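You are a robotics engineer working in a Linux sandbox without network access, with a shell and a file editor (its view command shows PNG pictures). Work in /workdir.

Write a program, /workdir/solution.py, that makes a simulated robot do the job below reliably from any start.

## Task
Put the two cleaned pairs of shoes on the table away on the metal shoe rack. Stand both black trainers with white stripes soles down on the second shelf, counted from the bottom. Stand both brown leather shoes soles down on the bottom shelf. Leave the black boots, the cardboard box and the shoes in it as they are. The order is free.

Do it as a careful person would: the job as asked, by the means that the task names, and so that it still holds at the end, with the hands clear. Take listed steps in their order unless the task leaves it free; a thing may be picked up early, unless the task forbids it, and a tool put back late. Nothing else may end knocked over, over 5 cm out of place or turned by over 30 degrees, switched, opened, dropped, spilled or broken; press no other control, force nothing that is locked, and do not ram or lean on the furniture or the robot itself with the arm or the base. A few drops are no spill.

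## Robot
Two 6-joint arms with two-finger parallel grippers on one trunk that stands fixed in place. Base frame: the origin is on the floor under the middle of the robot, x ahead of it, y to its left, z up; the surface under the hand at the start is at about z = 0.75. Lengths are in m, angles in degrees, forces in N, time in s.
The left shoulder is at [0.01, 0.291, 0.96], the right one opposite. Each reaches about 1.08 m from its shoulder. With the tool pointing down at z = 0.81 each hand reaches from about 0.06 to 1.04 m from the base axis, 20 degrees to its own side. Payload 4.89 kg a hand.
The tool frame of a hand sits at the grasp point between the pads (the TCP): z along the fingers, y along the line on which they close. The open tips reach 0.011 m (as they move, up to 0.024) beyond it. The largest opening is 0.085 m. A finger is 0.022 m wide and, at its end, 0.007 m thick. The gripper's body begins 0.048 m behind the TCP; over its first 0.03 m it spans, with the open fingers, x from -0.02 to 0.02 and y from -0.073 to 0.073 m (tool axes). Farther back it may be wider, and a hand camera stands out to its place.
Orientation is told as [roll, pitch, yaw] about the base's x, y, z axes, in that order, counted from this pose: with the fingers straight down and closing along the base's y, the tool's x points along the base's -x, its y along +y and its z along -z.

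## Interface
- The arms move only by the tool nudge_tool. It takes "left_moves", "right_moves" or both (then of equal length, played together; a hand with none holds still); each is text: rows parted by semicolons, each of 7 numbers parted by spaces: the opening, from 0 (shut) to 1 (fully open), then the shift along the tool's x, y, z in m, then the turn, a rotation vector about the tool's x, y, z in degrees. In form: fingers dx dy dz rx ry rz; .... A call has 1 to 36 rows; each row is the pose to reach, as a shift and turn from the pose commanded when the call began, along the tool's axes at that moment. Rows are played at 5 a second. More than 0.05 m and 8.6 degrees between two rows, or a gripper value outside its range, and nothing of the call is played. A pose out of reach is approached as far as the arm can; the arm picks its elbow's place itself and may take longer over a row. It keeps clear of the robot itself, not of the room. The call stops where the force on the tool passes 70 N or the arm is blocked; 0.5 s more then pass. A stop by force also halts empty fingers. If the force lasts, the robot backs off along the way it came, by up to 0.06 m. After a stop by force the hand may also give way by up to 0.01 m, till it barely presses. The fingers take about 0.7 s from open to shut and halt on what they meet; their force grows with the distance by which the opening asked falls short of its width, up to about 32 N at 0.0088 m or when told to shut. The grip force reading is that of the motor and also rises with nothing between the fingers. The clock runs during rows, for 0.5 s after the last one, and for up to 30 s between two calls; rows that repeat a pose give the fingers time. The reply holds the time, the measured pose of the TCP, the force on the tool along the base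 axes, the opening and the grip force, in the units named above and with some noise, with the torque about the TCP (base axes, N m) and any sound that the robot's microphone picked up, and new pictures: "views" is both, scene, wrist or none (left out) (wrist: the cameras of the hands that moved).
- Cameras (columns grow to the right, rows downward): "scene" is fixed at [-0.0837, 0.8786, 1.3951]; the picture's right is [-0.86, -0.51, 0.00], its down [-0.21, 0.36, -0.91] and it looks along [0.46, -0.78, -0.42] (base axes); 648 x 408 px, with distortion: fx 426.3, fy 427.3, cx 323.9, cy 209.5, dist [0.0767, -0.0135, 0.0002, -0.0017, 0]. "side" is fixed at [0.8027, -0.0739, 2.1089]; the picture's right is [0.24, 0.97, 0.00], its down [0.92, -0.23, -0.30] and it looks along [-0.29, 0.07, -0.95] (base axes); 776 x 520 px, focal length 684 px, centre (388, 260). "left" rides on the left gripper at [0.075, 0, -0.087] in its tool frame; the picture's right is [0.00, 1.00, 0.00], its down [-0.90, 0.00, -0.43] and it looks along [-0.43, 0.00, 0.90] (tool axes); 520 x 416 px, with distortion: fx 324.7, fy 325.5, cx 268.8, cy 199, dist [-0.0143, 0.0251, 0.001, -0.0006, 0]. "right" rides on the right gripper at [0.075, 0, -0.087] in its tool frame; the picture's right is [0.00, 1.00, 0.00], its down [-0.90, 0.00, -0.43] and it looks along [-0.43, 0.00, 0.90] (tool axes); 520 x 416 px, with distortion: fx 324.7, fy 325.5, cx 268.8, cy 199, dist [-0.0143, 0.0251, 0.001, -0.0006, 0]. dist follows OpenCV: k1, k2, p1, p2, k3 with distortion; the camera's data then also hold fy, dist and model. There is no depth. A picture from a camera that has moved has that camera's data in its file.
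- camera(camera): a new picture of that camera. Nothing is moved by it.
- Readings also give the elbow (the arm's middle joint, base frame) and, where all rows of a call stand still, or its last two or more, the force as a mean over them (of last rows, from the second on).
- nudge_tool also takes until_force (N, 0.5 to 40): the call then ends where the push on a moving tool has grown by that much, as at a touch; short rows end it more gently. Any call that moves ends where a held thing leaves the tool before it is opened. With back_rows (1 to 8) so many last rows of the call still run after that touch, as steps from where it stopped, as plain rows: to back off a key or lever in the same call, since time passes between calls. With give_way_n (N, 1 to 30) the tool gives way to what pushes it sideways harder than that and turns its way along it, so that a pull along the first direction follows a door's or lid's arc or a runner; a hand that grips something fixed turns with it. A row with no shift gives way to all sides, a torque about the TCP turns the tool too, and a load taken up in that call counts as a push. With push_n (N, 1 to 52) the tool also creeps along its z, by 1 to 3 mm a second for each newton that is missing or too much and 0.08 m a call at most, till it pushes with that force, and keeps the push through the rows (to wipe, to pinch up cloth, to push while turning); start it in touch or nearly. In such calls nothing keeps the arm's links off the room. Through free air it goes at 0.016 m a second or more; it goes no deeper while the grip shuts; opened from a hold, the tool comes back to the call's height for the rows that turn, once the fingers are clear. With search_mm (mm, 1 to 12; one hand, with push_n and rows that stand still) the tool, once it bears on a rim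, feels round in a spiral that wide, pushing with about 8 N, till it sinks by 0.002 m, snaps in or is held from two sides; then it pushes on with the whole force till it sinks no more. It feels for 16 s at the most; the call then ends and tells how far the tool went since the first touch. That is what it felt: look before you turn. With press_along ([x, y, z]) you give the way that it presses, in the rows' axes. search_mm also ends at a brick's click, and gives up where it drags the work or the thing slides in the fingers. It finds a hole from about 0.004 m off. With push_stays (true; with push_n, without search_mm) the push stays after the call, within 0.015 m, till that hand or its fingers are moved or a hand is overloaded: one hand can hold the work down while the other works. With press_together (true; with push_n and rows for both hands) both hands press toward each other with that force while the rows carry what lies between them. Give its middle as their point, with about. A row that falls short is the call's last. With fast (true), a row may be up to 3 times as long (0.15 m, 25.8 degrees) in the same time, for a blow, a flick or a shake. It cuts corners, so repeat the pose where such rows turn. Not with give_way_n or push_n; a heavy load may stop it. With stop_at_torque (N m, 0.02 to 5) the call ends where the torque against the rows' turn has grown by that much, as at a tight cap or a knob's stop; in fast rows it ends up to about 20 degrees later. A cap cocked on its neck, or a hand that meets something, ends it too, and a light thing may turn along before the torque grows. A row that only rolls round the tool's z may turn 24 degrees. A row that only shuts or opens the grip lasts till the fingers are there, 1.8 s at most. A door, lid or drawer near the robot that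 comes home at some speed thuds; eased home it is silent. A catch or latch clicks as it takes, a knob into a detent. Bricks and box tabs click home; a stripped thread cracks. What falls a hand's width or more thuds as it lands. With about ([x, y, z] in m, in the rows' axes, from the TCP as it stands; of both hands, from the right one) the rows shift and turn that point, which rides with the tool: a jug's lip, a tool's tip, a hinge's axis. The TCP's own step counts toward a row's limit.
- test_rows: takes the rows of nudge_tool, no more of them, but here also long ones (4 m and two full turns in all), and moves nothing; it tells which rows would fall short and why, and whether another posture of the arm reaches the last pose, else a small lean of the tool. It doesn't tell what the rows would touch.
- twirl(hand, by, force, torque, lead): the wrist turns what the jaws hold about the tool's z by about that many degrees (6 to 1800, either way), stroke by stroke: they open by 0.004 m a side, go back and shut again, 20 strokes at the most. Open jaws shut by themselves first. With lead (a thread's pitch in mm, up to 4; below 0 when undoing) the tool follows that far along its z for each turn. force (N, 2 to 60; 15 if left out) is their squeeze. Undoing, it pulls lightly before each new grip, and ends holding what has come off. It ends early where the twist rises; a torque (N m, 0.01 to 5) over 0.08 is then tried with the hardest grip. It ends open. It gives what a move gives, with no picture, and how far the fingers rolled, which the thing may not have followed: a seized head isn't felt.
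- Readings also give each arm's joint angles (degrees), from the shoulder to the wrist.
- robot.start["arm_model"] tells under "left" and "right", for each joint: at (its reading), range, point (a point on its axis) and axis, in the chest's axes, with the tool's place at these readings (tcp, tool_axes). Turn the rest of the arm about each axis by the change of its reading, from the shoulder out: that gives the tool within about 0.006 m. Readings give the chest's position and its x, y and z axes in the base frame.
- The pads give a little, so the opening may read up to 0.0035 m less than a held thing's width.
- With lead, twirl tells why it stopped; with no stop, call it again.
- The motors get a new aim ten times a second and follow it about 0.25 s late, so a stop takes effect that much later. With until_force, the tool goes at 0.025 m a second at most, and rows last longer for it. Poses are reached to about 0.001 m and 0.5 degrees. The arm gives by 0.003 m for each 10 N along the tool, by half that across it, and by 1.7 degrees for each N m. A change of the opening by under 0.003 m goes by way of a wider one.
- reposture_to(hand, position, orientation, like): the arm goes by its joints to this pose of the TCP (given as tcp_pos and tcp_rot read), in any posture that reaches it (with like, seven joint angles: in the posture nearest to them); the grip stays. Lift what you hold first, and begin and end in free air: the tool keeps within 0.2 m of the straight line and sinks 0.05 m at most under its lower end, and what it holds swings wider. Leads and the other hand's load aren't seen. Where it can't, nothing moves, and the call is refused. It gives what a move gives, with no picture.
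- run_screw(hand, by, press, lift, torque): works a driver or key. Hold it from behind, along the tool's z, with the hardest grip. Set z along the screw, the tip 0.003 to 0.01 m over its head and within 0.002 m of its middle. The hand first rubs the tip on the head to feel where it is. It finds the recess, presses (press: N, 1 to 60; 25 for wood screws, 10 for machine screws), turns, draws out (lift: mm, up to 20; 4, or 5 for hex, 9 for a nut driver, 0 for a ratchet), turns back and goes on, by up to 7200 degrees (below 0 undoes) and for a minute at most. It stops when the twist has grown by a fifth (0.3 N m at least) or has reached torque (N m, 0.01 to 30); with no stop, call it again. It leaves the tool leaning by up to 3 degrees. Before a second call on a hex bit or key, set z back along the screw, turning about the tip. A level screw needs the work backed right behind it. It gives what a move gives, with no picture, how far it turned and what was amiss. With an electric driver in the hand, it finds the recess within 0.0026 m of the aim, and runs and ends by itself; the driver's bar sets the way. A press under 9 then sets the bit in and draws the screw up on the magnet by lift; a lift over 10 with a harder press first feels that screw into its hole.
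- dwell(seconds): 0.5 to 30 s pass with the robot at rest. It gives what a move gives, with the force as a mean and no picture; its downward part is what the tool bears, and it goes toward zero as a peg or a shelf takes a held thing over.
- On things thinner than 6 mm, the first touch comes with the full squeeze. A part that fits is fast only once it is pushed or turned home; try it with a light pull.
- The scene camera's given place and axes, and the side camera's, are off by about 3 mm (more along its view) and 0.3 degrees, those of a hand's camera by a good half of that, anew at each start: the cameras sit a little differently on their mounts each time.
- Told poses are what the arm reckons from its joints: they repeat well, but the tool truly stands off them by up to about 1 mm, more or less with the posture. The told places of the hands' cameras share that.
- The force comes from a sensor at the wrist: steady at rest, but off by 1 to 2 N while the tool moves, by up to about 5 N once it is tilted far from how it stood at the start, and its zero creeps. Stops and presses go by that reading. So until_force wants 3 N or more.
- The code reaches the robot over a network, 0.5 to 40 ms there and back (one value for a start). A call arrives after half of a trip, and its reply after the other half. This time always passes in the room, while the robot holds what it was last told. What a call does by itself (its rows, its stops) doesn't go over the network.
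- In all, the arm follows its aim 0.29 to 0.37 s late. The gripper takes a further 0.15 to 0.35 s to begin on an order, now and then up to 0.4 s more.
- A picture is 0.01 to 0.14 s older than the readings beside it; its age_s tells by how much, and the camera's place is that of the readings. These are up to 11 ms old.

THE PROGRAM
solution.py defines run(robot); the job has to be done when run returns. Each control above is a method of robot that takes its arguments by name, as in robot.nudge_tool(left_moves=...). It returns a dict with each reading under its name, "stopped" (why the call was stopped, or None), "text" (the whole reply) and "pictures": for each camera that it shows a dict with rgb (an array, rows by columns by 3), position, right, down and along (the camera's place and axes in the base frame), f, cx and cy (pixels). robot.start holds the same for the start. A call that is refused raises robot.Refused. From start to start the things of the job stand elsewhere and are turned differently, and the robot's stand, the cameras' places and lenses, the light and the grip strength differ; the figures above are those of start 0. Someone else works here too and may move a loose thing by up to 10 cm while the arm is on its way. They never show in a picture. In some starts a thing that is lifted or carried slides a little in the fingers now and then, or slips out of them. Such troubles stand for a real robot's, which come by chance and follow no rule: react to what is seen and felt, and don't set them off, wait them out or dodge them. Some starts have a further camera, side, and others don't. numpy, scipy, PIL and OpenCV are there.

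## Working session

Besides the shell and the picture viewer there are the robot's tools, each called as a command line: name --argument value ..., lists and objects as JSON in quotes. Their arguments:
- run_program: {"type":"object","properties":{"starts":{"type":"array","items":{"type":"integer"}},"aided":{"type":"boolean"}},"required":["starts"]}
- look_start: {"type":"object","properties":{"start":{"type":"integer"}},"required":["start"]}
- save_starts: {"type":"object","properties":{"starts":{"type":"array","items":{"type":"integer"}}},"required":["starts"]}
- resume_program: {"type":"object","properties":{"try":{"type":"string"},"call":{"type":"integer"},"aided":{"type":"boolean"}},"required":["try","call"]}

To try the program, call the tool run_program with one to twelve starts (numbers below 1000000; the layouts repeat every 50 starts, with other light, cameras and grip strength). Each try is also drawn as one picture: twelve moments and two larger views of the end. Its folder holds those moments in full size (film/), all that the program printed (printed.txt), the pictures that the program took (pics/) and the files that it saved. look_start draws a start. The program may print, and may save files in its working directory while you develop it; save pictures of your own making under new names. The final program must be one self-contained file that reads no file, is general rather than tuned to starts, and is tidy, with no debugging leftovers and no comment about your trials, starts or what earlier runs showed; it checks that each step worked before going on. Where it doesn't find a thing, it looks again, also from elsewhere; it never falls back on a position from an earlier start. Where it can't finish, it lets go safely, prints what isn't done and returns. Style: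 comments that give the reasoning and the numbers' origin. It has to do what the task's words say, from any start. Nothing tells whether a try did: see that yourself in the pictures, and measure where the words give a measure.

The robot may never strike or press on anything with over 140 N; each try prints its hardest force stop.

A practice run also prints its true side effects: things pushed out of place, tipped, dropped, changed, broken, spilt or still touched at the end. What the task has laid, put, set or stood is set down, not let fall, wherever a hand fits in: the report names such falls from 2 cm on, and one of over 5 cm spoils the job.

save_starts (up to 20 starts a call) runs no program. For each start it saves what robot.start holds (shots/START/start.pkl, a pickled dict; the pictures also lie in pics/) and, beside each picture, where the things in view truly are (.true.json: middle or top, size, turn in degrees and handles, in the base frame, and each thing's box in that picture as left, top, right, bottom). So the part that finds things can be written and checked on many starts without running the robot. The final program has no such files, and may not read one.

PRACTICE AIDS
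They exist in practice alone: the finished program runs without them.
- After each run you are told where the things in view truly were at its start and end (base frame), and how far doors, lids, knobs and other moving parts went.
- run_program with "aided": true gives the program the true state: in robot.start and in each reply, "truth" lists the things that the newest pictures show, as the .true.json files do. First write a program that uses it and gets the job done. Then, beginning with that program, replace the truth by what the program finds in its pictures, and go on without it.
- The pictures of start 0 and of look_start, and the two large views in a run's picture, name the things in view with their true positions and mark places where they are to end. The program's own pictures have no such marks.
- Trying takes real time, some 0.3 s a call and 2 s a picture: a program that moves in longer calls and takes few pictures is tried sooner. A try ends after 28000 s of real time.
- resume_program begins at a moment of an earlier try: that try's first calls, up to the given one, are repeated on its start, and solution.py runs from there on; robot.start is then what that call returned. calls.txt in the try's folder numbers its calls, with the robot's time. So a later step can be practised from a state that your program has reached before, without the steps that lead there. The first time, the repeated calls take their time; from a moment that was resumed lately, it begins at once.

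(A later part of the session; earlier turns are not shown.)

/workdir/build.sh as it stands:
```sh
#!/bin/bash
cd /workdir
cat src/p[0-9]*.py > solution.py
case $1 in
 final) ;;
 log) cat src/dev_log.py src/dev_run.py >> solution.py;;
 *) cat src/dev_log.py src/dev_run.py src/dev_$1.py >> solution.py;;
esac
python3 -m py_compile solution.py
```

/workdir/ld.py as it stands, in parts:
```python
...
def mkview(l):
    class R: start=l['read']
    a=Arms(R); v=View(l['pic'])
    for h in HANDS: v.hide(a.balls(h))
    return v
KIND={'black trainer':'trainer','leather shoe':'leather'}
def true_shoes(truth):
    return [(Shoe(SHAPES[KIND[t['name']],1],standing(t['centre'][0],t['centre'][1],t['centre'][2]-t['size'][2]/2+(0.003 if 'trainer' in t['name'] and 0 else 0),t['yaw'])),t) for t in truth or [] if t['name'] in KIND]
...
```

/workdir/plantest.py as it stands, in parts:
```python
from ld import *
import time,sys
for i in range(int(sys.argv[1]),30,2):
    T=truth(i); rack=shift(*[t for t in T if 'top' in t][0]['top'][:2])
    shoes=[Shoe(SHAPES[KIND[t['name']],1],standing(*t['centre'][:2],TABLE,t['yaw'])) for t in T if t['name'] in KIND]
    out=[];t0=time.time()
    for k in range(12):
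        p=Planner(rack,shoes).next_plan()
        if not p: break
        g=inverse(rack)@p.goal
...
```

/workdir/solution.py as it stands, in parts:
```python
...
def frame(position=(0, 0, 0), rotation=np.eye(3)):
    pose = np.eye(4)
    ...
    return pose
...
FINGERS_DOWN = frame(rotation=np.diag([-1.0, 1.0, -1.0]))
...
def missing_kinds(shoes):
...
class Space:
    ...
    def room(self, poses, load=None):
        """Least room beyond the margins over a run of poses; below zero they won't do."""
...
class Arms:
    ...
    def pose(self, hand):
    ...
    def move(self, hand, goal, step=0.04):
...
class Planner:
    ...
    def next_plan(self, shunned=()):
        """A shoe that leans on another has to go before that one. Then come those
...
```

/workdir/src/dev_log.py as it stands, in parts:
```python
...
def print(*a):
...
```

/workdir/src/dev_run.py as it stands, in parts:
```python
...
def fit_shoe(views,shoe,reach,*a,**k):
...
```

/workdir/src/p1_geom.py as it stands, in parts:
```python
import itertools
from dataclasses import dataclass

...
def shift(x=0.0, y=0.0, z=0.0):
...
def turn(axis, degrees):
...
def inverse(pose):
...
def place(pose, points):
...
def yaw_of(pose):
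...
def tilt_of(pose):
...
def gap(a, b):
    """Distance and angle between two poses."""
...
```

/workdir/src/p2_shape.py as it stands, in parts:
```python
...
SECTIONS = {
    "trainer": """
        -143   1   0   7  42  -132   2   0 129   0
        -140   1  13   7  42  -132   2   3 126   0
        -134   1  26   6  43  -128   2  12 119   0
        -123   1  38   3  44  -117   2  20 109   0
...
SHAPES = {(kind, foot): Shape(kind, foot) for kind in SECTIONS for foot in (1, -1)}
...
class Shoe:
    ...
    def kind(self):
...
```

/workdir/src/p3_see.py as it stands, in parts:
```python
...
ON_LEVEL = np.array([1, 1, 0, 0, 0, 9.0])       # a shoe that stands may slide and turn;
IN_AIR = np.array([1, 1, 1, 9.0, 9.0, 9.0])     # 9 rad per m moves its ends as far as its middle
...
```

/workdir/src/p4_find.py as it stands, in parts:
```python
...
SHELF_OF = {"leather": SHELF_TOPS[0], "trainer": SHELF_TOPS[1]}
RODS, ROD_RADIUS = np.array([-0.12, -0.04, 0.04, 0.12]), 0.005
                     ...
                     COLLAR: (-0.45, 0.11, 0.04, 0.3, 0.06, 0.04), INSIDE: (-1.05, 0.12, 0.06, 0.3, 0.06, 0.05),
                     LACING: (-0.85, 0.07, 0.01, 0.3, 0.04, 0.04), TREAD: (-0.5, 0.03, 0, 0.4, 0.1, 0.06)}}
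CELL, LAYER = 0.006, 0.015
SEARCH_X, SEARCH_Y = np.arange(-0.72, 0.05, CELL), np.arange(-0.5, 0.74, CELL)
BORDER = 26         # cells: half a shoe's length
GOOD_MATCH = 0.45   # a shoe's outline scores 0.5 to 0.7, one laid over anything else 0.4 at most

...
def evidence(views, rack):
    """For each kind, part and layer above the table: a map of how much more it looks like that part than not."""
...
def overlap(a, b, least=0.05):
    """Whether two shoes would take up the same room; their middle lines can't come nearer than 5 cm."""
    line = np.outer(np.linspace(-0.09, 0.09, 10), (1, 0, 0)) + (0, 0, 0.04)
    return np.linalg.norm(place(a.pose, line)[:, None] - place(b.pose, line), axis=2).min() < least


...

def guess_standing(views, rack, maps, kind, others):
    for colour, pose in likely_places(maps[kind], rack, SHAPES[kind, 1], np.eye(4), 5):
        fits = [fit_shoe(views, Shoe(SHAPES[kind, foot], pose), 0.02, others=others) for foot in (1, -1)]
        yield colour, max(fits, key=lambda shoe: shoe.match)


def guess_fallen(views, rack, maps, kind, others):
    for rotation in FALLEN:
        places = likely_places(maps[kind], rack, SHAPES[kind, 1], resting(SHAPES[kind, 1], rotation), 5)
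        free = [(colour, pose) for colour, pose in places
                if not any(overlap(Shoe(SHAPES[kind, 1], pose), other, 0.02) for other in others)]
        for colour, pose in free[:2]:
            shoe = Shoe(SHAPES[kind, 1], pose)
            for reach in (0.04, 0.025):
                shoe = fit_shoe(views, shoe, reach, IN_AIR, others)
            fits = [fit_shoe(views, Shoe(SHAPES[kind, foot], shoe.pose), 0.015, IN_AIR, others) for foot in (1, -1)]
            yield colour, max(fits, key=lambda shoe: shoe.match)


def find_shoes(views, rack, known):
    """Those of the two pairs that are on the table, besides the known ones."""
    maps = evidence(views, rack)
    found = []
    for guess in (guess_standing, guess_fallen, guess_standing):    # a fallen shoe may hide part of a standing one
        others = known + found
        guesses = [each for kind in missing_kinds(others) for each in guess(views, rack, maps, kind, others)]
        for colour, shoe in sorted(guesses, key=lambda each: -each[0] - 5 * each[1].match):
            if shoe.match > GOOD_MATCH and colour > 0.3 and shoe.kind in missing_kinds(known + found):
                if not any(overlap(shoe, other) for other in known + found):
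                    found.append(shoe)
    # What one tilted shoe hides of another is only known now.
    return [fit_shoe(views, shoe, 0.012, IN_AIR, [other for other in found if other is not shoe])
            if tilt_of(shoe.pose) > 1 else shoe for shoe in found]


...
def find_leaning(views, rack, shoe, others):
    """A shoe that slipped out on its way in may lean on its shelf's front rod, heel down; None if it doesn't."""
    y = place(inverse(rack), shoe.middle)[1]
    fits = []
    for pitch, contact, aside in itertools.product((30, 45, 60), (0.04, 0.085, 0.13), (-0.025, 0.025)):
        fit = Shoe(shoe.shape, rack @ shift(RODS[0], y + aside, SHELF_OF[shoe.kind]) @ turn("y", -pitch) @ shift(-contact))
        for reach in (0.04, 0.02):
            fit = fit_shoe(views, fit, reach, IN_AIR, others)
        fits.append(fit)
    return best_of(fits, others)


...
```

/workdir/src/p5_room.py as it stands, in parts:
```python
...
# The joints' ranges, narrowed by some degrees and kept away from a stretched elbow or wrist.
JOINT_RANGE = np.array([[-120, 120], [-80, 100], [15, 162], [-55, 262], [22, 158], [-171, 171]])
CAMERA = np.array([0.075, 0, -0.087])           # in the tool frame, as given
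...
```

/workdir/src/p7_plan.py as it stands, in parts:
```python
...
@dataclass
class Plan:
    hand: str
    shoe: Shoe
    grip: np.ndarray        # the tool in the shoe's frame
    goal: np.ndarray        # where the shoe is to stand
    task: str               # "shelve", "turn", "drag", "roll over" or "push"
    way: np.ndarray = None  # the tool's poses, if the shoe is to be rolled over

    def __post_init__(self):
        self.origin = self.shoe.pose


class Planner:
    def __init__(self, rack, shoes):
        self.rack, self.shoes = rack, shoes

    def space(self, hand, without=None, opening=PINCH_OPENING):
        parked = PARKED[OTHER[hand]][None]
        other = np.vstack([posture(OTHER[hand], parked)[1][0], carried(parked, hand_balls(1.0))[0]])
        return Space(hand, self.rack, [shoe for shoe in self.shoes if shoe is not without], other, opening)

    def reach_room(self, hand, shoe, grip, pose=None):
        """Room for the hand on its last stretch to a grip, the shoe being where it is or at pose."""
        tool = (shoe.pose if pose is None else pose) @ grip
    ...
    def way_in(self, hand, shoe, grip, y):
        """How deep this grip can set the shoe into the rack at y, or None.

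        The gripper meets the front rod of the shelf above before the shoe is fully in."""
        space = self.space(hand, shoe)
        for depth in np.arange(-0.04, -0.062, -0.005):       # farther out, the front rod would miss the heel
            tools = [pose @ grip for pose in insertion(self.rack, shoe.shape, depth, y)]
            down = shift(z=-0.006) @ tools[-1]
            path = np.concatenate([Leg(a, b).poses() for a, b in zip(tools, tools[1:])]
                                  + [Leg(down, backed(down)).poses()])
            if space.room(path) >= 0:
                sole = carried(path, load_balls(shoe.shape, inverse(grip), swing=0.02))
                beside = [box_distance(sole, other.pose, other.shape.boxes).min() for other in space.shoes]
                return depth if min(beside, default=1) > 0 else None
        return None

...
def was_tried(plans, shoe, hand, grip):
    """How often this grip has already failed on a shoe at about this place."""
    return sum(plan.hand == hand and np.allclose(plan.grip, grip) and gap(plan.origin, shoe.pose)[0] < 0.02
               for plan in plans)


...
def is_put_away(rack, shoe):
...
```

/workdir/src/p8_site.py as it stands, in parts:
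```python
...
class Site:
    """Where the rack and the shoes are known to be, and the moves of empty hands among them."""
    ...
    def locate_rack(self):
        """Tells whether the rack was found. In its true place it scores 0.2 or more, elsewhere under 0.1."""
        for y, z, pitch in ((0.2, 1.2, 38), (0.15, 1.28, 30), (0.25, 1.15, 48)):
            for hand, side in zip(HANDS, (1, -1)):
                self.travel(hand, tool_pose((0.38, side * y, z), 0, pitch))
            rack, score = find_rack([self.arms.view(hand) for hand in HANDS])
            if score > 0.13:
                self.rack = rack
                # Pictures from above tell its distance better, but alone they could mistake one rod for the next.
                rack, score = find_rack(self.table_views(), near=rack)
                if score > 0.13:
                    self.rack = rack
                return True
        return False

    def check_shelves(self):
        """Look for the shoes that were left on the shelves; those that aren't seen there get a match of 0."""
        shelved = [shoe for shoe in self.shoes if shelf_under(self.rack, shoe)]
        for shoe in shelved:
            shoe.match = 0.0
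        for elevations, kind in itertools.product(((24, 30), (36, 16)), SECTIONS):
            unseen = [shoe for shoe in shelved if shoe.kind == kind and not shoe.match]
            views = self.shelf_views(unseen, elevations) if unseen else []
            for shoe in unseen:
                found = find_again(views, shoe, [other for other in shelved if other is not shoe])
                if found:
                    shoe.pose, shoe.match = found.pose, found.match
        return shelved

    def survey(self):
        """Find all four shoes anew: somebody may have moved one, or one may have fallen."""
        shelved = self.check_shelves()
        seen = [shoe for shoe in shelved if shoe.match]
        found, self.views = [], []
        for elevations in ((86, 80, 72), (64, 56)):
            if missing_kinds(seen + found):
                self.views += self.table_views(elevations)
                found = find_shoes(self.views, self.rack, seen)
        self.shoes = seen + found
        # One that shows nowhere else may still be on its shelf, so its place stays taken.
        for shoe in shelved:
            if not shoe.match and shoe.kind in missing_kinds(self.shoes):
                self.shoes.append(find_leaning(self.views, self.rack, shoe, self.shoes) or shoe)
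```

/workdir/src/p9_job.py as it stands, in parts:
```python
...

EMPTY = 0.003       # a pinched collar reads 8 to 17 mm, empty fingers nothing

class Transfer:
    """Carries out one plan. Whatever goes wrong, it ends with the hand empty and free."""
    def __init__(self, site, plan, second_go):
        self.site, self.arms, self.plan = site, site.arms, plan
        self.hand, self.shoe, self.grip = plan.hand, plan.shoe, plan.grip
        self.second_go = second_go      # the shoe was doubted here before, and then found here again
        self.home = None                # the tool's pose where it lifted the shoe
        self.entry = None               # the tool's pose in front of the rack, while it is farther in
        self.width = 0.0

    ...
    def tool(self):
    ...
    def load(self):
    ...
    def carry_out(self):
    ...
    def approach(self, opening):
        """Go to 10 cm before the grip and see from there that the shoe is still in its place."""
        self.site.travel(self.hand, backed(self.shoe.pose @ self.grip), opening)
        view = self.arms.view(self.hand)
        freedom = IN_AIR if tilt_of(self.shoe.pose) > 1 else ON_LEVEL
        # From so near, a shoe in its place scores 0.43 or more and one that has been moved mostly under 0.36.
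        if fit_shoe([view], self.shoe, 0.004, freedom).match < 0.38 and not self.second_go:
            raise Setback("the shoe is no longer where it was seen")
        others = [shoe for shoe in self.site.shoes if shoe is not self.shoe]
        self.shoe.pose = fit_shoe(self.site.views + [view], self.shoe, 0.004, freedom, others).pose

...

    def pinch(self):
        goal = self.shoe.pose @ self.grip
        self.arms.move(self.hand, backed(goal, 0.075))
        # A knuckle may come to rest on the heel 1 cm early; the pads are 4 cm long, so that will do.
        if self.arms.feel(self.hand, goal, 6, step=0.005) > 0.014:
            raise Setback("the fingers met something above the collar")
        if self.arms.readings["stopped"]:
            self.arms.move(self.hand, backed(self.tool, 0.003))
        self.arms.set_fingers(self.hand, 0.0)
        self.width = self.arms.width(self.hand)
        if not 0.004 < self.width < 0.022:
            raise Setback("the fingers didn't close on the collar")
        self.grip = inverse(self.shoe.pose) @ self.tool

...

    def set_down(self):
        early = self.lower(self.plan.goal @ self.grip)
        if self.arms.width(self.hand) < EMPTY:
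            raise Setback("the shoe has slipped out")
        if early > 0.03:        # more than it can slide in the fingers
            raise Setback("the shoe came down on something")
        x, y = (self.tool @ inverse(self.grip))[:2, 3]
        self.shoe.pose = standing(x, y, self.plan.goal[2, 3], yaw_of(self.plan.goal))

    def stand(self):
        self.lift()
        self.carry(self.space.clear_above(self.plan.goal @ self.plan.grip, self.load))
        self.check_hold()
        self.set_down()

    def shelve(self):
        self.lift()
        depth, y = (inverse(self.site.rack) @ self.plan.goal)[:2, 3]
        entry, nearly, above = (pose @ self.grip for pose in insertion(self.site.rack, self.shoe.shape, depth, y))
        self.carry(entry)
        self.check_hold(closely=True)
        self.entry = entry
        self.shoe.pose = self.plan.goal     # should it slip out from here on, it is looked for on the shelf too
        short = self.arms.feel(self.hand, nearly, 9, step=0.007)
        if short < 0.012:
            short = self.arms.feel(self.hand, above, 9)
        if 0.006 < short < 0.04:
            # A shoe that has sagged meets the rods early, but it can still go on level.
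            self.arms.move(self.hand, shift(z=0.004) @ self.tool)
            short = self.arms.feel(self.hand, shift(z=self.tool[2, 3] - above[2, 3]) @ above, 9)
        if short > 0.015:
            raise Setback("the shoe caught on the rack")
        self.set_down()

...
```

```bash
cd /workdir && python3 - <<'E'
p=open('src/p4_find.py').read()
p=p.replace('''            shoe = Shoe(SHAPES[kind, 1], pose)
            for reach in (0.04, 0.025):
                shoe = fit_shoe(views, shoe, reach, IN_AIR, others)
            fits = [fit_shoe(views, Shoe(SHAPES[kind, foot], shoe.pose), 0.015, IN_AIR, others) for foot in (1, -1)]
''','''            # It may lie just so, or be tilted otherwise by what it has landed on.
            guess = Shoe(SHAPES[kind, 1], pose)
            rough = [fit_shoe(views, guess, 0.02, ON_LEVEL, others),
                     fit_shoe(views, fit_shoe(views, guess, 0.04, IN_AIR, others), 0.025, IN_AIR, others)]
            fits = [fit_shoe(views, Shoe(SHAPES[kind, foot], shoe.pose), 0.015, IN_AIR, others)
                    for shoe in rough for foot in (1, -1)]
''')
p=p.replace("TREAD: (-0.5, 0.03, 0, 0.4, 0.1, 0.06)","TREAD: (-0.65, -0.05, -0.04, 0.25, 0.08, 0.03)")
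open('src/p4_find.py','w').write(p)
p=open('src/p5_room.py').read().replace("[15, 162]","[15, 159]")
open('src/p5_room.py','w').write(p)
E
cat > t.py <<'E'
from dbg import *
import time
def sh(s): return f"{s.kind[0]}{(place(inverse(rack),s.middle)*1000).round().astype(int)} y{yaw_of(s.pose):.0f} t{tilt_of(s.pose):.0f} m{s.match:.2f};"
for r,a,b in (('020_start71',34,38),('020_start71',90,94),('020_start71',41,45),('017_start22',-4,None),('017_start29',-4,None),('020_start77',130,134),('020_start77',16,20)):
    L=load(r); rack=L[a]['rack']; V=[mkview(l) for l in L[a:b]]; known=[Shoe(SHAPES[k,f],p,.7) for k,f,p in L[a]['shoes']]; known=[s for s in known if is_put_away(rack,s) and not (r.endswith('77') and s.kind=='trainer')]
    t0=time.time(); S=find_shoes(V,rack,known); print(r,a,round(time.time()-t0),*map(sh,S),flush=True)
E
export OMP_NUM_THREADS=1 OPENBLAS_NUM_THREADS=1
(timeout 400 python3 t.py > p0.txt 2>&1 & (timeout 200 python3 plantest.py 0;timeout 200 python3 plantest.py 1) > p1.txt 2>&1; wait); cut -c1-220 p0.txt; grep -c OK p1.txt; grep -v OK p1.txt
```

```text
020_start71 34 16 t[-243  125  814] y85 t0 m0.62; l[-427 -102  792] y179 t0 m0.56; l[-339 -260  789] y-19 t162 m0.67;
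020_start71 90 18 l[-222 -196  785] y80 t163 m0.56;
020_start71 41 20 t[-243  124  814] y85 t0 m0.62; l[-425  -94  792] y174 t0 m0.56; l[-229 -194  797] y78 t160 m0.59;
017_start22 -4 15 t[-377  236  814] y-1 t0 m0.68; l[-295 -234  792] y5 t0 m0.63; l[-456 -129  792] y-1 t0 m0.57; t[-454  384  789] y22 t106 m0.67;
017_start29 -4 15 t[-450  127  814] y13 t0 m0.65; l[-302 -225  792] y-1 t0 m0.62; l[-506 -136  792] y90 t0 m0.59; t[-310  383  792] y-15 t107 m0.59;
020_start77 130 17 t[-306  153  889] y7 t47 m0.60; t[-239  132  814] y-108 t0 m0.59;
020_start77 16 25 l[-300 -228  792] y0 t0 m0.58; l[-498 -242  792] y90 t0 m0.59; t[-285  138  814] y-91 t0 m0.48;
30
```

```bash
cd /workdir && cp -r src bak/src_021pre; cat > t.py <<'E'
from dbg import *
import sys
for r in sys.argv[1:]:
    L=load('020_start'+r); rack=L[9]['rack']; V=[mkview(l) for l in L[6:10]]; maps=evidence(V,rack)
    T=[s for s,t in true_shoes(list({tuple(t['centre']):t for l in L[6:10] for t in l['truth'] if t['name'] in KIND}.values()))]
    tr,fa=[],[]
    for k in SECTIONS:
        for c,s in guess_standing(V,rack,maps,k,[]):
            ok=any(t.kind==k and gap(t.pose,s.pose)[0]<.015 and gap(t.pose,s.pose)[1]<8 for t in T)
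            (tr if ok else fa).append(f'{k[0]}{c:.1f}/{s.match:.2f}'+('' if ok or any(overlap(s,t) for t in T) else '*'))
    print(r,'T',*tr,'| F',*fa,flush=True)
E
export OMP_NUM_THREADS=1 OPENBLAS_NUM_THREADS=1
(timeout 400 python3 t.py 64 65 66 67 68 69 > p0.txt 2>&1 & timeout 400 python3 t.py 70 71 74 75 77 78 > p1.txt 2>&1; wait); cat p0.txt p1.txt; for r in runs/020_*; do echo -n "$(grep survey $r/dbg.txt | grep -o '750|[-0-9]* m0\.[0-9]*' | grep -o 'm0.*' | sort | head -1)/$(grep 'approach n1 ' $r/dbg.txt | grep -o 'm0\.[0-9]*' | sort | head -3 | tr '\n' ',')/$(grep see_load $r/dbg.txt | grep -o 'm0\.[0-9]*' | sort | head -1)  "; done
```

```text
64 T t1.1/0.62 t0.8/0.61 l1.0/0.62 l0.7/0.54 | F t0.7/0.34 t0.2/0.33 t0.0/0.07* l0.8/0.27 l0.6/0.28 l0.4/0.36
65 T t1.1/0.67 t1.0/0.70 l1.0/0.63 l0.9/0.59 | F t0.7/0.38 t0.6/0.29 t0.0/0.24 l0.3/0.33 l0.3/0.30 l0.2/0.31
66 T t1.1/0.60 t0.9/0.68 l0.9/0.55 l0.9/0.58 | F t0.7/0.37 t0.4/0.32 t0.1/0.28 l0.4/0.32 l0.4/0.26 l0.4/0.32
67 T t1.2/0.69 t1.1/0.66 l1.0/0.57 l0.8/0.58 | F t0.8/0.37 t0.5/0.39 t-0.0/0.20* l0.8/0.29 l0.8/0.29 l0.5/0.34
68 T t1.1/0.66 t1.0/0.66 l0.9/0.61 l0.8/0.56 | F t0.8/0.37 t0.6/0.33 t0.4/0.28 l0.7/0.30 l0.7/0.24 l0.6/0.37
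69 T t1.2/0.58 t1.1/0.56 l1.0/0.59 l1.0/0.56 | F t0.8/0.36 t0.5/0.32 t0.2/0.20 l0.5/0.22 l0.4/0.36 l0.4/0.36
70 T t1.1/0.58 t1.0/0.59 l1.0/0.60 l1.0/0.56 | F t0.7/0.33 t0.5/0.29 t0.5/0.21 l0.8/0.25 l0.5/0.33 l0.4/0.35
71 T t1.2/0.63 t1.0/0.62 l0.7/0.58 l0.6/0.56 | F t0.5/0.36 t0.5/0.28 t0.3/0.24 l0.6/0.18 l0.5/0.21 l0.3/0.18
74 T t1.1/0.64 t1.0/0.67 l1.1/0.59 l0.8/0.56 | F t0.8/0.38 t0.6/0.35 t0.6/0.29 l0.5/0.30 l0.4/0.35 l0.0/0.27
75 T t1.2/0.65 t1.1/0.69 l1.0/0.58 l1.0/0.58 | F t0.8/0.34 t0.5/0.32 t0.2/0.27 l0.8/0.20 l0.5/0.35 l-0.0/0.13*
77 T t1.1/0.57 t1.0/0.49 l0.8/0.58 l0.7/0.61 | F t0.6/0.31 t0.3/0.28 t0.2/0.22 l0.7/0.30 l0.4/0.40 l0.4/0.34
78 T t1.0/0.63 t1.0/0.62 l0.6/0.60 l0.6/0.57 | F t0.5/0.36 t0.5/0.25 t0.1/0.20 l0.2/0.29 l0.0/0.33 l-0.0/0.09*
m0.53/m0.23,m0.51,m0.53,/m0.60  m0.58/m0.20,m0.50,m0.52,/m0.59  m0.54/m0.13,m0.47,m0.48,/m0.59  m0.57/m0.52,m0.53,m0.55,/m0.63  m0.55/m0.46,m0.49,m0.53,/m0.58  m0.49/m0.53,m0.56,m0.56,/m0.59  m0.53/m0.48,m0.53,m0.59,/m0.57  m0.52/m0.39,m0.49,m0.55,/m0.65  m0.55/m0.50,m0.63,m0.63,/m0.64  m0.55/m0.53,m0.53,m0.56,/m0.60  m0.47/m0.24,m0.44,m0.46,/m0.62  m0.56/m0.20,m0.56,m0.57,/m0.61  
```

```bash
cd /workdir && python3 - <<'E'
def sub(f,*pairs):
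    p=open(f).read()
    for a,b in pairs:
        assert a in p,(f,a)
        p=p.replace(a,b)
    open(f,'w').write(p)
sub('src/p1_geom.py',('import itertools\n','''"""Puts two pairs of shoes from the table onto the shoe rack: trainers on the second shelf, leather shoes below.

The hand cameras find the rack by its tubes, and each shoe by its colours and by fitting a model of its edges.
A shoe is pinched at the side of its collar and slid heel last onto its shelf, lowered until it bears, and
pushed in flush. Where the gripper has no room for that, the shoe is first turned or dragged on the table;
one that has fallen over is rolled back onto its sole. Every move is planned against a model of the arms and
the room. After every move all four shoes are looked for again, so a shoe that somebody has moved, or that
has slid or slipped out of the fingers, just leads to a new plan.
"""

import itertools
'''))
sub('src/p4_find.py',
 ("GOOD_MATCH = 0.45   # a shoe's outline scores 0.5 to 0.7, one laid over anything else 0.4 at most",
  "# Dark shoes on a dark table show only a half to two thirds of their edges clearly, while an\n# outline laid wrongly over a shoe meets about a third of them by chance.\nGOOD_MATCH = 0.45"),
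 ('''    for guess in (guess_standing, guess_fallen, guess_standing):    # a fallen shoe may hide part of a standing one
''','''    # The last round is for a standing shoe that is blurred, or partly hidden by a fallen one.
    for guess, least in ((guess_standing, GOOD_MATCH), (guess_fallen, GOOD_MATCH), (guess_standing, 0.42)):
'''),
 ("if shoe.match > GOOD_MATCH and colour > 0.3","if shoe.match > least and colour > 0.3"),
 ('''        fit = Shoe(shoe.shape, rack @ shift(RODS[0], y + aside, SHELF_OF[shoe.kind]) @ turn("y", -pitch) @ shift(-contact))
''','''        rod = rack @ shift(RODS[0], y + aside, SHELF_OF[shoe.kind])
        fit = Shoe(shoe.shape, rod @ turn("y", -pitch) @ shift(x=-contact))
'''),
 ('''def guess_standing(views, rack, maps, kind, others):
''','''def guess_standing(views, rack, maps, kind, others):
    """Candidates that stand on their soles, each with how well its colours agree."""
'''),
 ('''def guess_fallen(views, rack, maps, kind, others):
''','''def guess_fallen(views, rack, maps, kind, others):
    """Candidates in the attitudes of a fallen shoe, each with how well its colours agree."""
'''),
 ("their middle lines can't come nearer than 5 cm","their middle lines can't come nearer than half a width"),
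 ("CELL, LAYER = 0.006, 0.015\n","CELL, LAYER = 0.006, 0.015      # the search grid over the table, in the rack's frame\n"))
sub('src/p7_plan.py',
 ('''        for depth in np.arange(-0.04, -0.062, -0.005):       # farther out, the front rod would miss the heel''',
  '''        for depth in np.arange(-0.04, -0.062, -0.005):      # farther out, the front rod would miss the heel'''),
 ('''class Planner:
''','''class Planner:
    """Finds the next move. Among equal plans it prefers those that haven't been tried."""

'''),
 ('''class Plan:
''','''class Plan:
    """One move of one shoe."""
'''),
 ('''"""How often this grip has already failed on a shoe at about this place."""''','''"""How often this grip has already been tried on a shoe at about this place."""'''))
p=open('src/p7_plan.py').read().replace('shunned','tried'); open('src/p7_plan.py','w').write(p)
sub('src/p8_site.py',
 ('''"""Tells whether the rack was found. In its true place it scores 0.2 or more, elsewhere under 0.1."""''',
  '''"""Tells whether the rack was found. Thin tubes blur, so a contrast score of 0.13 is plain enough."""'''),
 ("# One that shows nowhere else may still be on its shelf, so its place stays taken.","# One that shows nowhere else may lean on its shelf, or still be on it; then its place stays taken."))
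sub('src/p9_job.py',
 ("        # From so near, a shoe in its place scores 0.43 or more and one that has been moved mostly under 0.36.\n",
  "        # From so near the fingers hide much of the shoe, so a little less than a good match will do.\n"),
 ("EMPTY = 0.003       # a pinched collar reads 8 to 17 mm, empty fingers nothing","EMPTY = 0.003       # a collar with its lining is 8 to 17 mm between the pads, empty fingers read nothing"),
 ("# the shoe was doubted here before, and then found here again","# a move from here has failed, yet the shoe was found here again"),
 ('''    def pinch(self):
''','''    def pinch(self):
        """One finger goes into the shoe and one stays outside; the opening tells that they hold its wall."""
'''),
 ('''    def stand(self):
''','''    def stand(self):
        """Carry the shoe to its new place on the table."""
'''),
 ('''    def shelve(self):
''','''    def shelve(self):
        """Carry the shoe to the rack and feel it in; 9 N is well above the sensor's error and moves no rack."""
'''),
 ('''    def set_down(self):
''','''    def set_down(self):
'''))
E
./build.sh final; awk 'length>120{print FILENAME": "FNR}' solution.py; python3 -m pyflakes solution.py 2>&1 | head; grep -n -i "run \|trial\|start [0-9]\|earlier\|tried\|debug" solution.py | grep "#\|\"\"\"" ; wc -l solution.py; sed -n '/^# Choosing what/,/^# Getting about/p' solution.py | sed -n '1,95p'
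```

```text
python3.13: No module named pyflakes
759:        """Least room beyond the margins over a run of poses; below zero they won't do."""
882:        """Run legs through free air, easing in and out of each so that no corner is cut and no load jerked."""
1010:    """Finds the next move. Among equal plans it prefers those that haven't been tried."""
1178:    """How often this grip has already been tried on a shoe at about this place."""
1560 solution.py
# Choosing what to do next
# --------------------------------------------------------------------------

# The fingers pinch one side of the collar. The weight hangs 6 cm ahead of them and would
# turn the shoe in the pads, so each grip sits where the heel then bears against the finger.
# Rows: TCP in the shoe's frame (x, y, z), the tool's pitch, the wall's angle to the shoe's axis, and how
# far the tool leans inward with the wall. A deep grip can't lean much: a knuckle would meet the far rim.
# Only the first, flat grip fits under the shelf above; the steeper ones need less room behind the heel.
GRIPS = {"trainer": [(-0.068, 0.029, 0.087, 44, -4, 3), (-0.100, 0.028, 0.089, 10, 2, 6),
                     (-0.105, 0.028, 0.089, 0, 4, 6)],
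         "leather": [(-0.062, 0.028, 0.060, 45, -4, 1), (-0.072, 0.028, 0.055, 20, -4, 2),
                     (-0.088, 0.027, 0.060, 4, 0, 4)]}
PINCH_OPENING = 0.34    # 29 mm: the inner finger then runs down the middle of the 45 mm opening
SOLE_EDGE = 0.047       # from the shoe's middle line, just ahead of its waist
APPROACH = 0.1          # from here the fingertips clear the heel and the camera sees the opening
PAIR_SPACING = 0.165    # leaves room for the gripper's knuckles beside the first shoe
# Heels jut out from a shelf and are in the gripper's way underneath. The boots stand on the
# right, so the trainers go to the left, and the leather shoes to the right again.
PAIR_MIDDLES = {"trainer": (0.11, 0.13), "leather": (-0.125, -0.06, 0, 0.06, 0.12)}
PARKED = {"left": tool_pose((0.2, 0.72, 1.28), 45), "right": tool_pose((0.30, -0.36, 1.30), 0)}


def grips_of(kind, flat_only=False):
    """Tool poses in the shoe's frame; a steep hand may also turn its camera toward the toe."""
    poses = []
    for x, y, z, pitch, angle, lean in GRIPS[kind][:1 if flat_only else None]:
        for side in (1, -1):
            pose = tool_pose((x, side * y, z), side * angle, pitch, side * lean)
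            poses += [pose] if pitch > 10 else [pose, pose @ turn("z", 180)]
    return poses


def dragging_grips(kind):
    """Grips at the lowest point of the collar, from all sides. They needn't bear the shoe's weight."""
    x, z = {"trainer": (-0.088, 0.087), "leather": (-0.08, 0.06)}[kind]
    return [tool_pose((x, side * 0.028, z), 0, pitch, side * lean) @ turn("z", spin)
            for lean in (4, -10) for pitch in (15, 0, 30, -15, -30) for side in (1, -1)
            for spin in ((0, 180) if pitch < 10 else (0,))]


def rolling(shoe, side, heading):
    """Where a fallen shoe ends up if it is rolled over once, and the tool poses that do it.

    One on its side rolls over the sole's lower edge onto the sole; one that lies sole up rolls over
    its collar until the given side is on top. The shut fingertips, 24 mm beyond the TCP, bear on the
    sole and follow it round. From four fifths of the way on, the shoe settles by its own weight."""
    if tilt_of(shoe.pose) < 135:
        pivot, touch, end = (0.02, -side * SOLE_EDGE, 0), (0.02, side * SOLE_EDGE, 0.015), np.eye(4)
    else:
        pivot, touch = (0.02, -side * 0.026, 0.8 * shoe.shape.height), (0.02, -side * 0.015, 0.003)
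        end = shift(z=0.012) @ turn("x", side * ON_SIDE)
    x, y, _ = place(shoe.pose, pivot)
    goal = standing(x, y, TABLE, yaw_of(shoe.pose)) @ end @ shift(*-np.array(pivot))
    return goal, np.array([tool_pose(place(pose, touch) + (0, 0, 0.024), heading)
                           for pose in Leg(shoe.pose, goal, pivot, 0).at(np.linspace(0, 0.8, 30))])


def backed(pose, distance=APPROACH):
    return pose @ shift(z=-distance)


def looking(target, heading, elevation, distance):
    """Tool pose whose camera sees the target 8 degrees off its axis, on the side away from the fingers."""
    aside = np.degrees(np.arcsin(-CAMERA_AXIS[0])) - 8
    pose = tool_pose((0, 0, 0), heading, 90 - aside - elevation)
    sight = np.array([-np.sin(np.radians(aside)), 0, np.cos(np.radians(aside))])
    return shift(*target) @ pose @ shift(*-(CAMERA + distance * sight))


def insertion(rack, shape, depth, y):
    """The shoe's poses on its way onto its shelf: in front of the rack, nearly in, just above the rods.

    It goes in high and toe up, as far as the 16 cm between two shelves allow, because a
    shoe only ever sags in the fingers. It comes down as the gripper nears the rod above."""
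    top = SHELF_OF[shape.kind]
    high = min(0.04, 0.148 - shape.height)
    return [rack @ shift(x, y, top + z) @ turn("y", -toe_up) for x, z, toe_up in (
        (RODS[0] - 0.045 - shape.length / 2, high + 0.004, 3), (depth - 0.04, high, 2), (depth, 0.006, 0))]


@dataclass
class Plan:
    """One move of one shoe."""
    hand: str
    shoe: Shoe
    grip: np.ndarray        # the tool in the shoe's frame
    goal: np.ndarray        # where the shoe is to stand
    task: str               # "shelve", "turn", "drag", "roll over" or "push"
    way: np.ndarray = None  # the tool's poses, if the shoe is to be rolled over

    def __post_init__(self):
        self.origin = self.shoe.pose


class Planner:
```

```bash
cd /workdir && python3 - <<'E'
def sub(f,*pairs):
    p=open(f).read()
    for a,b in pairs:
        assert a in p,(f,a)
        p=p.replace(a,b)
    open(f,'w').write(p)
sub('src/p9_job.py',("9 N is well above the sensor's error and moves no rack.","9 N is gentle, yet well above the sensor's error."))
sub('src/p8_site.py',('''        shelved = self.check_shelves()
        seen =''','''        before, shelved = self.shoes, self.check_shelves()
        seen ='''),
('''        for shoe in shelved:
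            if not shoe.match and shoe.kind in missing_kinds(self.shoes):
                self.shoes.append(find_leaning(self.views, self.rack, shoe, self.shoes) or shoe)
''','''        for shoe in before:
            if shoe.kind in missing_kinds(self.shoes) and not any(overlap(shoe, other) for other in self.shoes):
                leaning = find_leaning(self.views, self.rack, shoe, self.shoes)
                if leaning or shoe in shelved:
                    self.shoes.append(leaning or shoe)
'''))
E
./build.sh final; awk 'length>120{print FILENAME": "FNR}' solution.py
cat > t.py <<'E'
# offline exercise of survey() and of every Transfer task with a stand-in robot that just follows its rows
from dbg import *
import ast,builtins
src=open('solution.py').read(); tree=ast.parse(src)
names={n.id for n in ast.walk(tree) if isinstance(n,ast.Name) and isinstance(n.ctx,ast.Load)}|{n.attr for n in ast.walk(tree) if isinstance(n,ast.Attribute)}
defs={n.name for n in ast.walk(tree) if isinstance(n,(ast.FunctionDef,ast.ClassDef))}|{n.id for n in ast.walk(tree) if isinstance(n,ast.Name) and isinstance(n.ctx,ast.Store)}|{n.arg for n in ast.walk(tree) if isinstance(n,ast.arg)}
print('unused',sorted(defs-names)); print('undefined',sorted({n.id for n in ast.walk(tree) if isinstance(n,ast.Name)}-defs-set(dir(builtins))))
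def sh(s): return f"{s.kind[0]}{(place(inverse(rack),s.middle)*1000).round().astype(int)} y{yaw_of(s.pose):.0f} t{tilt_of(s.pose):.0f} m{s.match:.2f};"
class Robot:
    class Refused(Exception): pass
    def __init__(s,read): s.start=dict(read); s.r=dict(read); s.a=None
    def nudge_tool(s,**k):
        h='left' if 'left_moves' in k else 'right'; rows=np.array([r.split() for r in k[h+'_moves'].split(';')],float); assert len(rows)<=36
        P=[np.eye(4)]+[frame(r[1:4],Rotation.from_rotvec(r[4:],degrees=True).as_matrix()) for r in rows]
        assert all(gap(a,b)[0]<.05 and gap(a,b)[1]<8.6 for a,b in zip(P,P[1:]))
        p=s.a.pose(h)@P[-1]@inverse(FINGERS_DOWN); s.r=dict(s.r)
        s.r.update({h+'_tcp_pos':list(p[:3,3]),h+'_tcp_rot':list(Rotation.from_matrix(p[:3,:3]).as_euler('xyz',degrees=True)),h+'_opening':max(.01,rows[-1,0]*.085),'stopped':'touch' if k.get('until_force')==4 else None}); return s.r
def site_of(L,i,V):
    R=Robot(L[i]['read']); site=Site(R); R.a=site.arms; site.rack=L[i]['rack']; site.shoes=[Shoe(SHAPES[k,f],p,.6) for k,f,p in L[i]['shoes']]
    it=itertools.cycle(V); site.arms.view=lambda c: next(it); return site
L=load('020_start77'); rack=L[20]['rack']; V=[mkview(l) for l in L[16:24]]; site=site_of(L,16,V); site.shelf_views=lambda *a: []
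Transfer.see_load=lambda s: Shoe(s.shoe.shape,s.shoe.pose.copy()) if not setattr(s.shoe,'pose',s.tool@inverse(s.grip)) else 0
for k in range(2): site.survey(); print(*map(sh,site.shoes),flush=True)
p=Planner(rack,site.shoes).next_plan(); print(p.task,p.hand,sh(p.shoe)); Transfer(site,p,True).carry_out(); print('ok',sh(p.shoe))
p.shoe.pose=shift(x=-.05)@p.shoe.pose; p=Planner(rack,site.shoes).next_plan(); print(p.task); Transfer(site,p,True).carry_out(); print('ok',sh(p.shoe))
L=load('020_start71'); rack=L[90]['rack']; V=[mkview(l) for l in L[90:94]]; site=site_of(L,90,V); site.views=V; site.shoes+=find_shoes(V,rack,site.shoes)
for k in range(4):
    p=Planner(rack,site.shoes).next_plan()
    if not p: print('no plan'); break
    print(p.task,p.hand,sh(p.shoe),end=' -> '); site.views=[]; site.arms.view=lambda c: V[0]; fs=fit_shoe; fit_shoe=lambda v,s,*a,**k: s
    Transfer(site,p,True).carry_out(); print(sh(p.shoe))
E
OMP_NUM_THREADS=1 timeout 500 python3 t.py 2>&1 | cut -c1-220
```

```text
unused ['BACKGROUND', '_', '__init__', '__post_init__', 'run']
undefined ['PchipInterpolator', 'Rotation', 'cv2', 'dataclass', 'gaussian_filter1d', 'itertools', 'maximum_filter', 'np', 'refusal', 'setback']
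l[-301 -228  792] y0 t0 m0.54; l[-499 -242  792] y91 t0 m0.57; t[-286  138  814] y-91 t0 m0.48; t[-252  219  983] y-3 t46 m0.62;
l[-301 -228  792] y0 t0 m0.54; l[-499 -242  792] y91 t0 m0.57; t[-286  138  814] y-91 t0 m0.48; t[-252  219  983] y-3 t46 m0.62;
shelve right t[-252  219  983] y-3 t46 m0.62;
ok t[  -6  193 1110] y0 t0 m0.62;
push
ok t[  -6  193 1110] y0 t0 m0.62;
no plan
```

```bash
cd /workdir; ls; wc -l solution.py; ls bak; ls runs | tail -30
```

```text
__pycache__
bak
base.py
build.sh
dbg.py
fit_leather.txt
fit_trainer.txt
ld.py
mont.py
p0.txt
p1.txt
p2_fitted.py
pics
plantest.py
plantest2.py
runs
shapefit.py
shapefit2.py
shots
solution.py
src
st.py
start0
summ.py
t.py
t2.py
viz.py
1562 solution.py
src_008
src_010
src_011
src_016
src_018
src_018pre
src_020
src_021pre
src_askew
013_start2
014_start11
015_start23
016_start10
016_start11
016_start12
016_start13
016_start23
016_start9
017_start2
017_start22
017_start29
018_start29
019_start14
019_start16
019_start17
019_start26
019_start27
020_start64
020_start65
020_start66
020_start67
020_start68
020_start69
020_start70
020_start71
020_start74
020_start75
020_start77
020_start78
```

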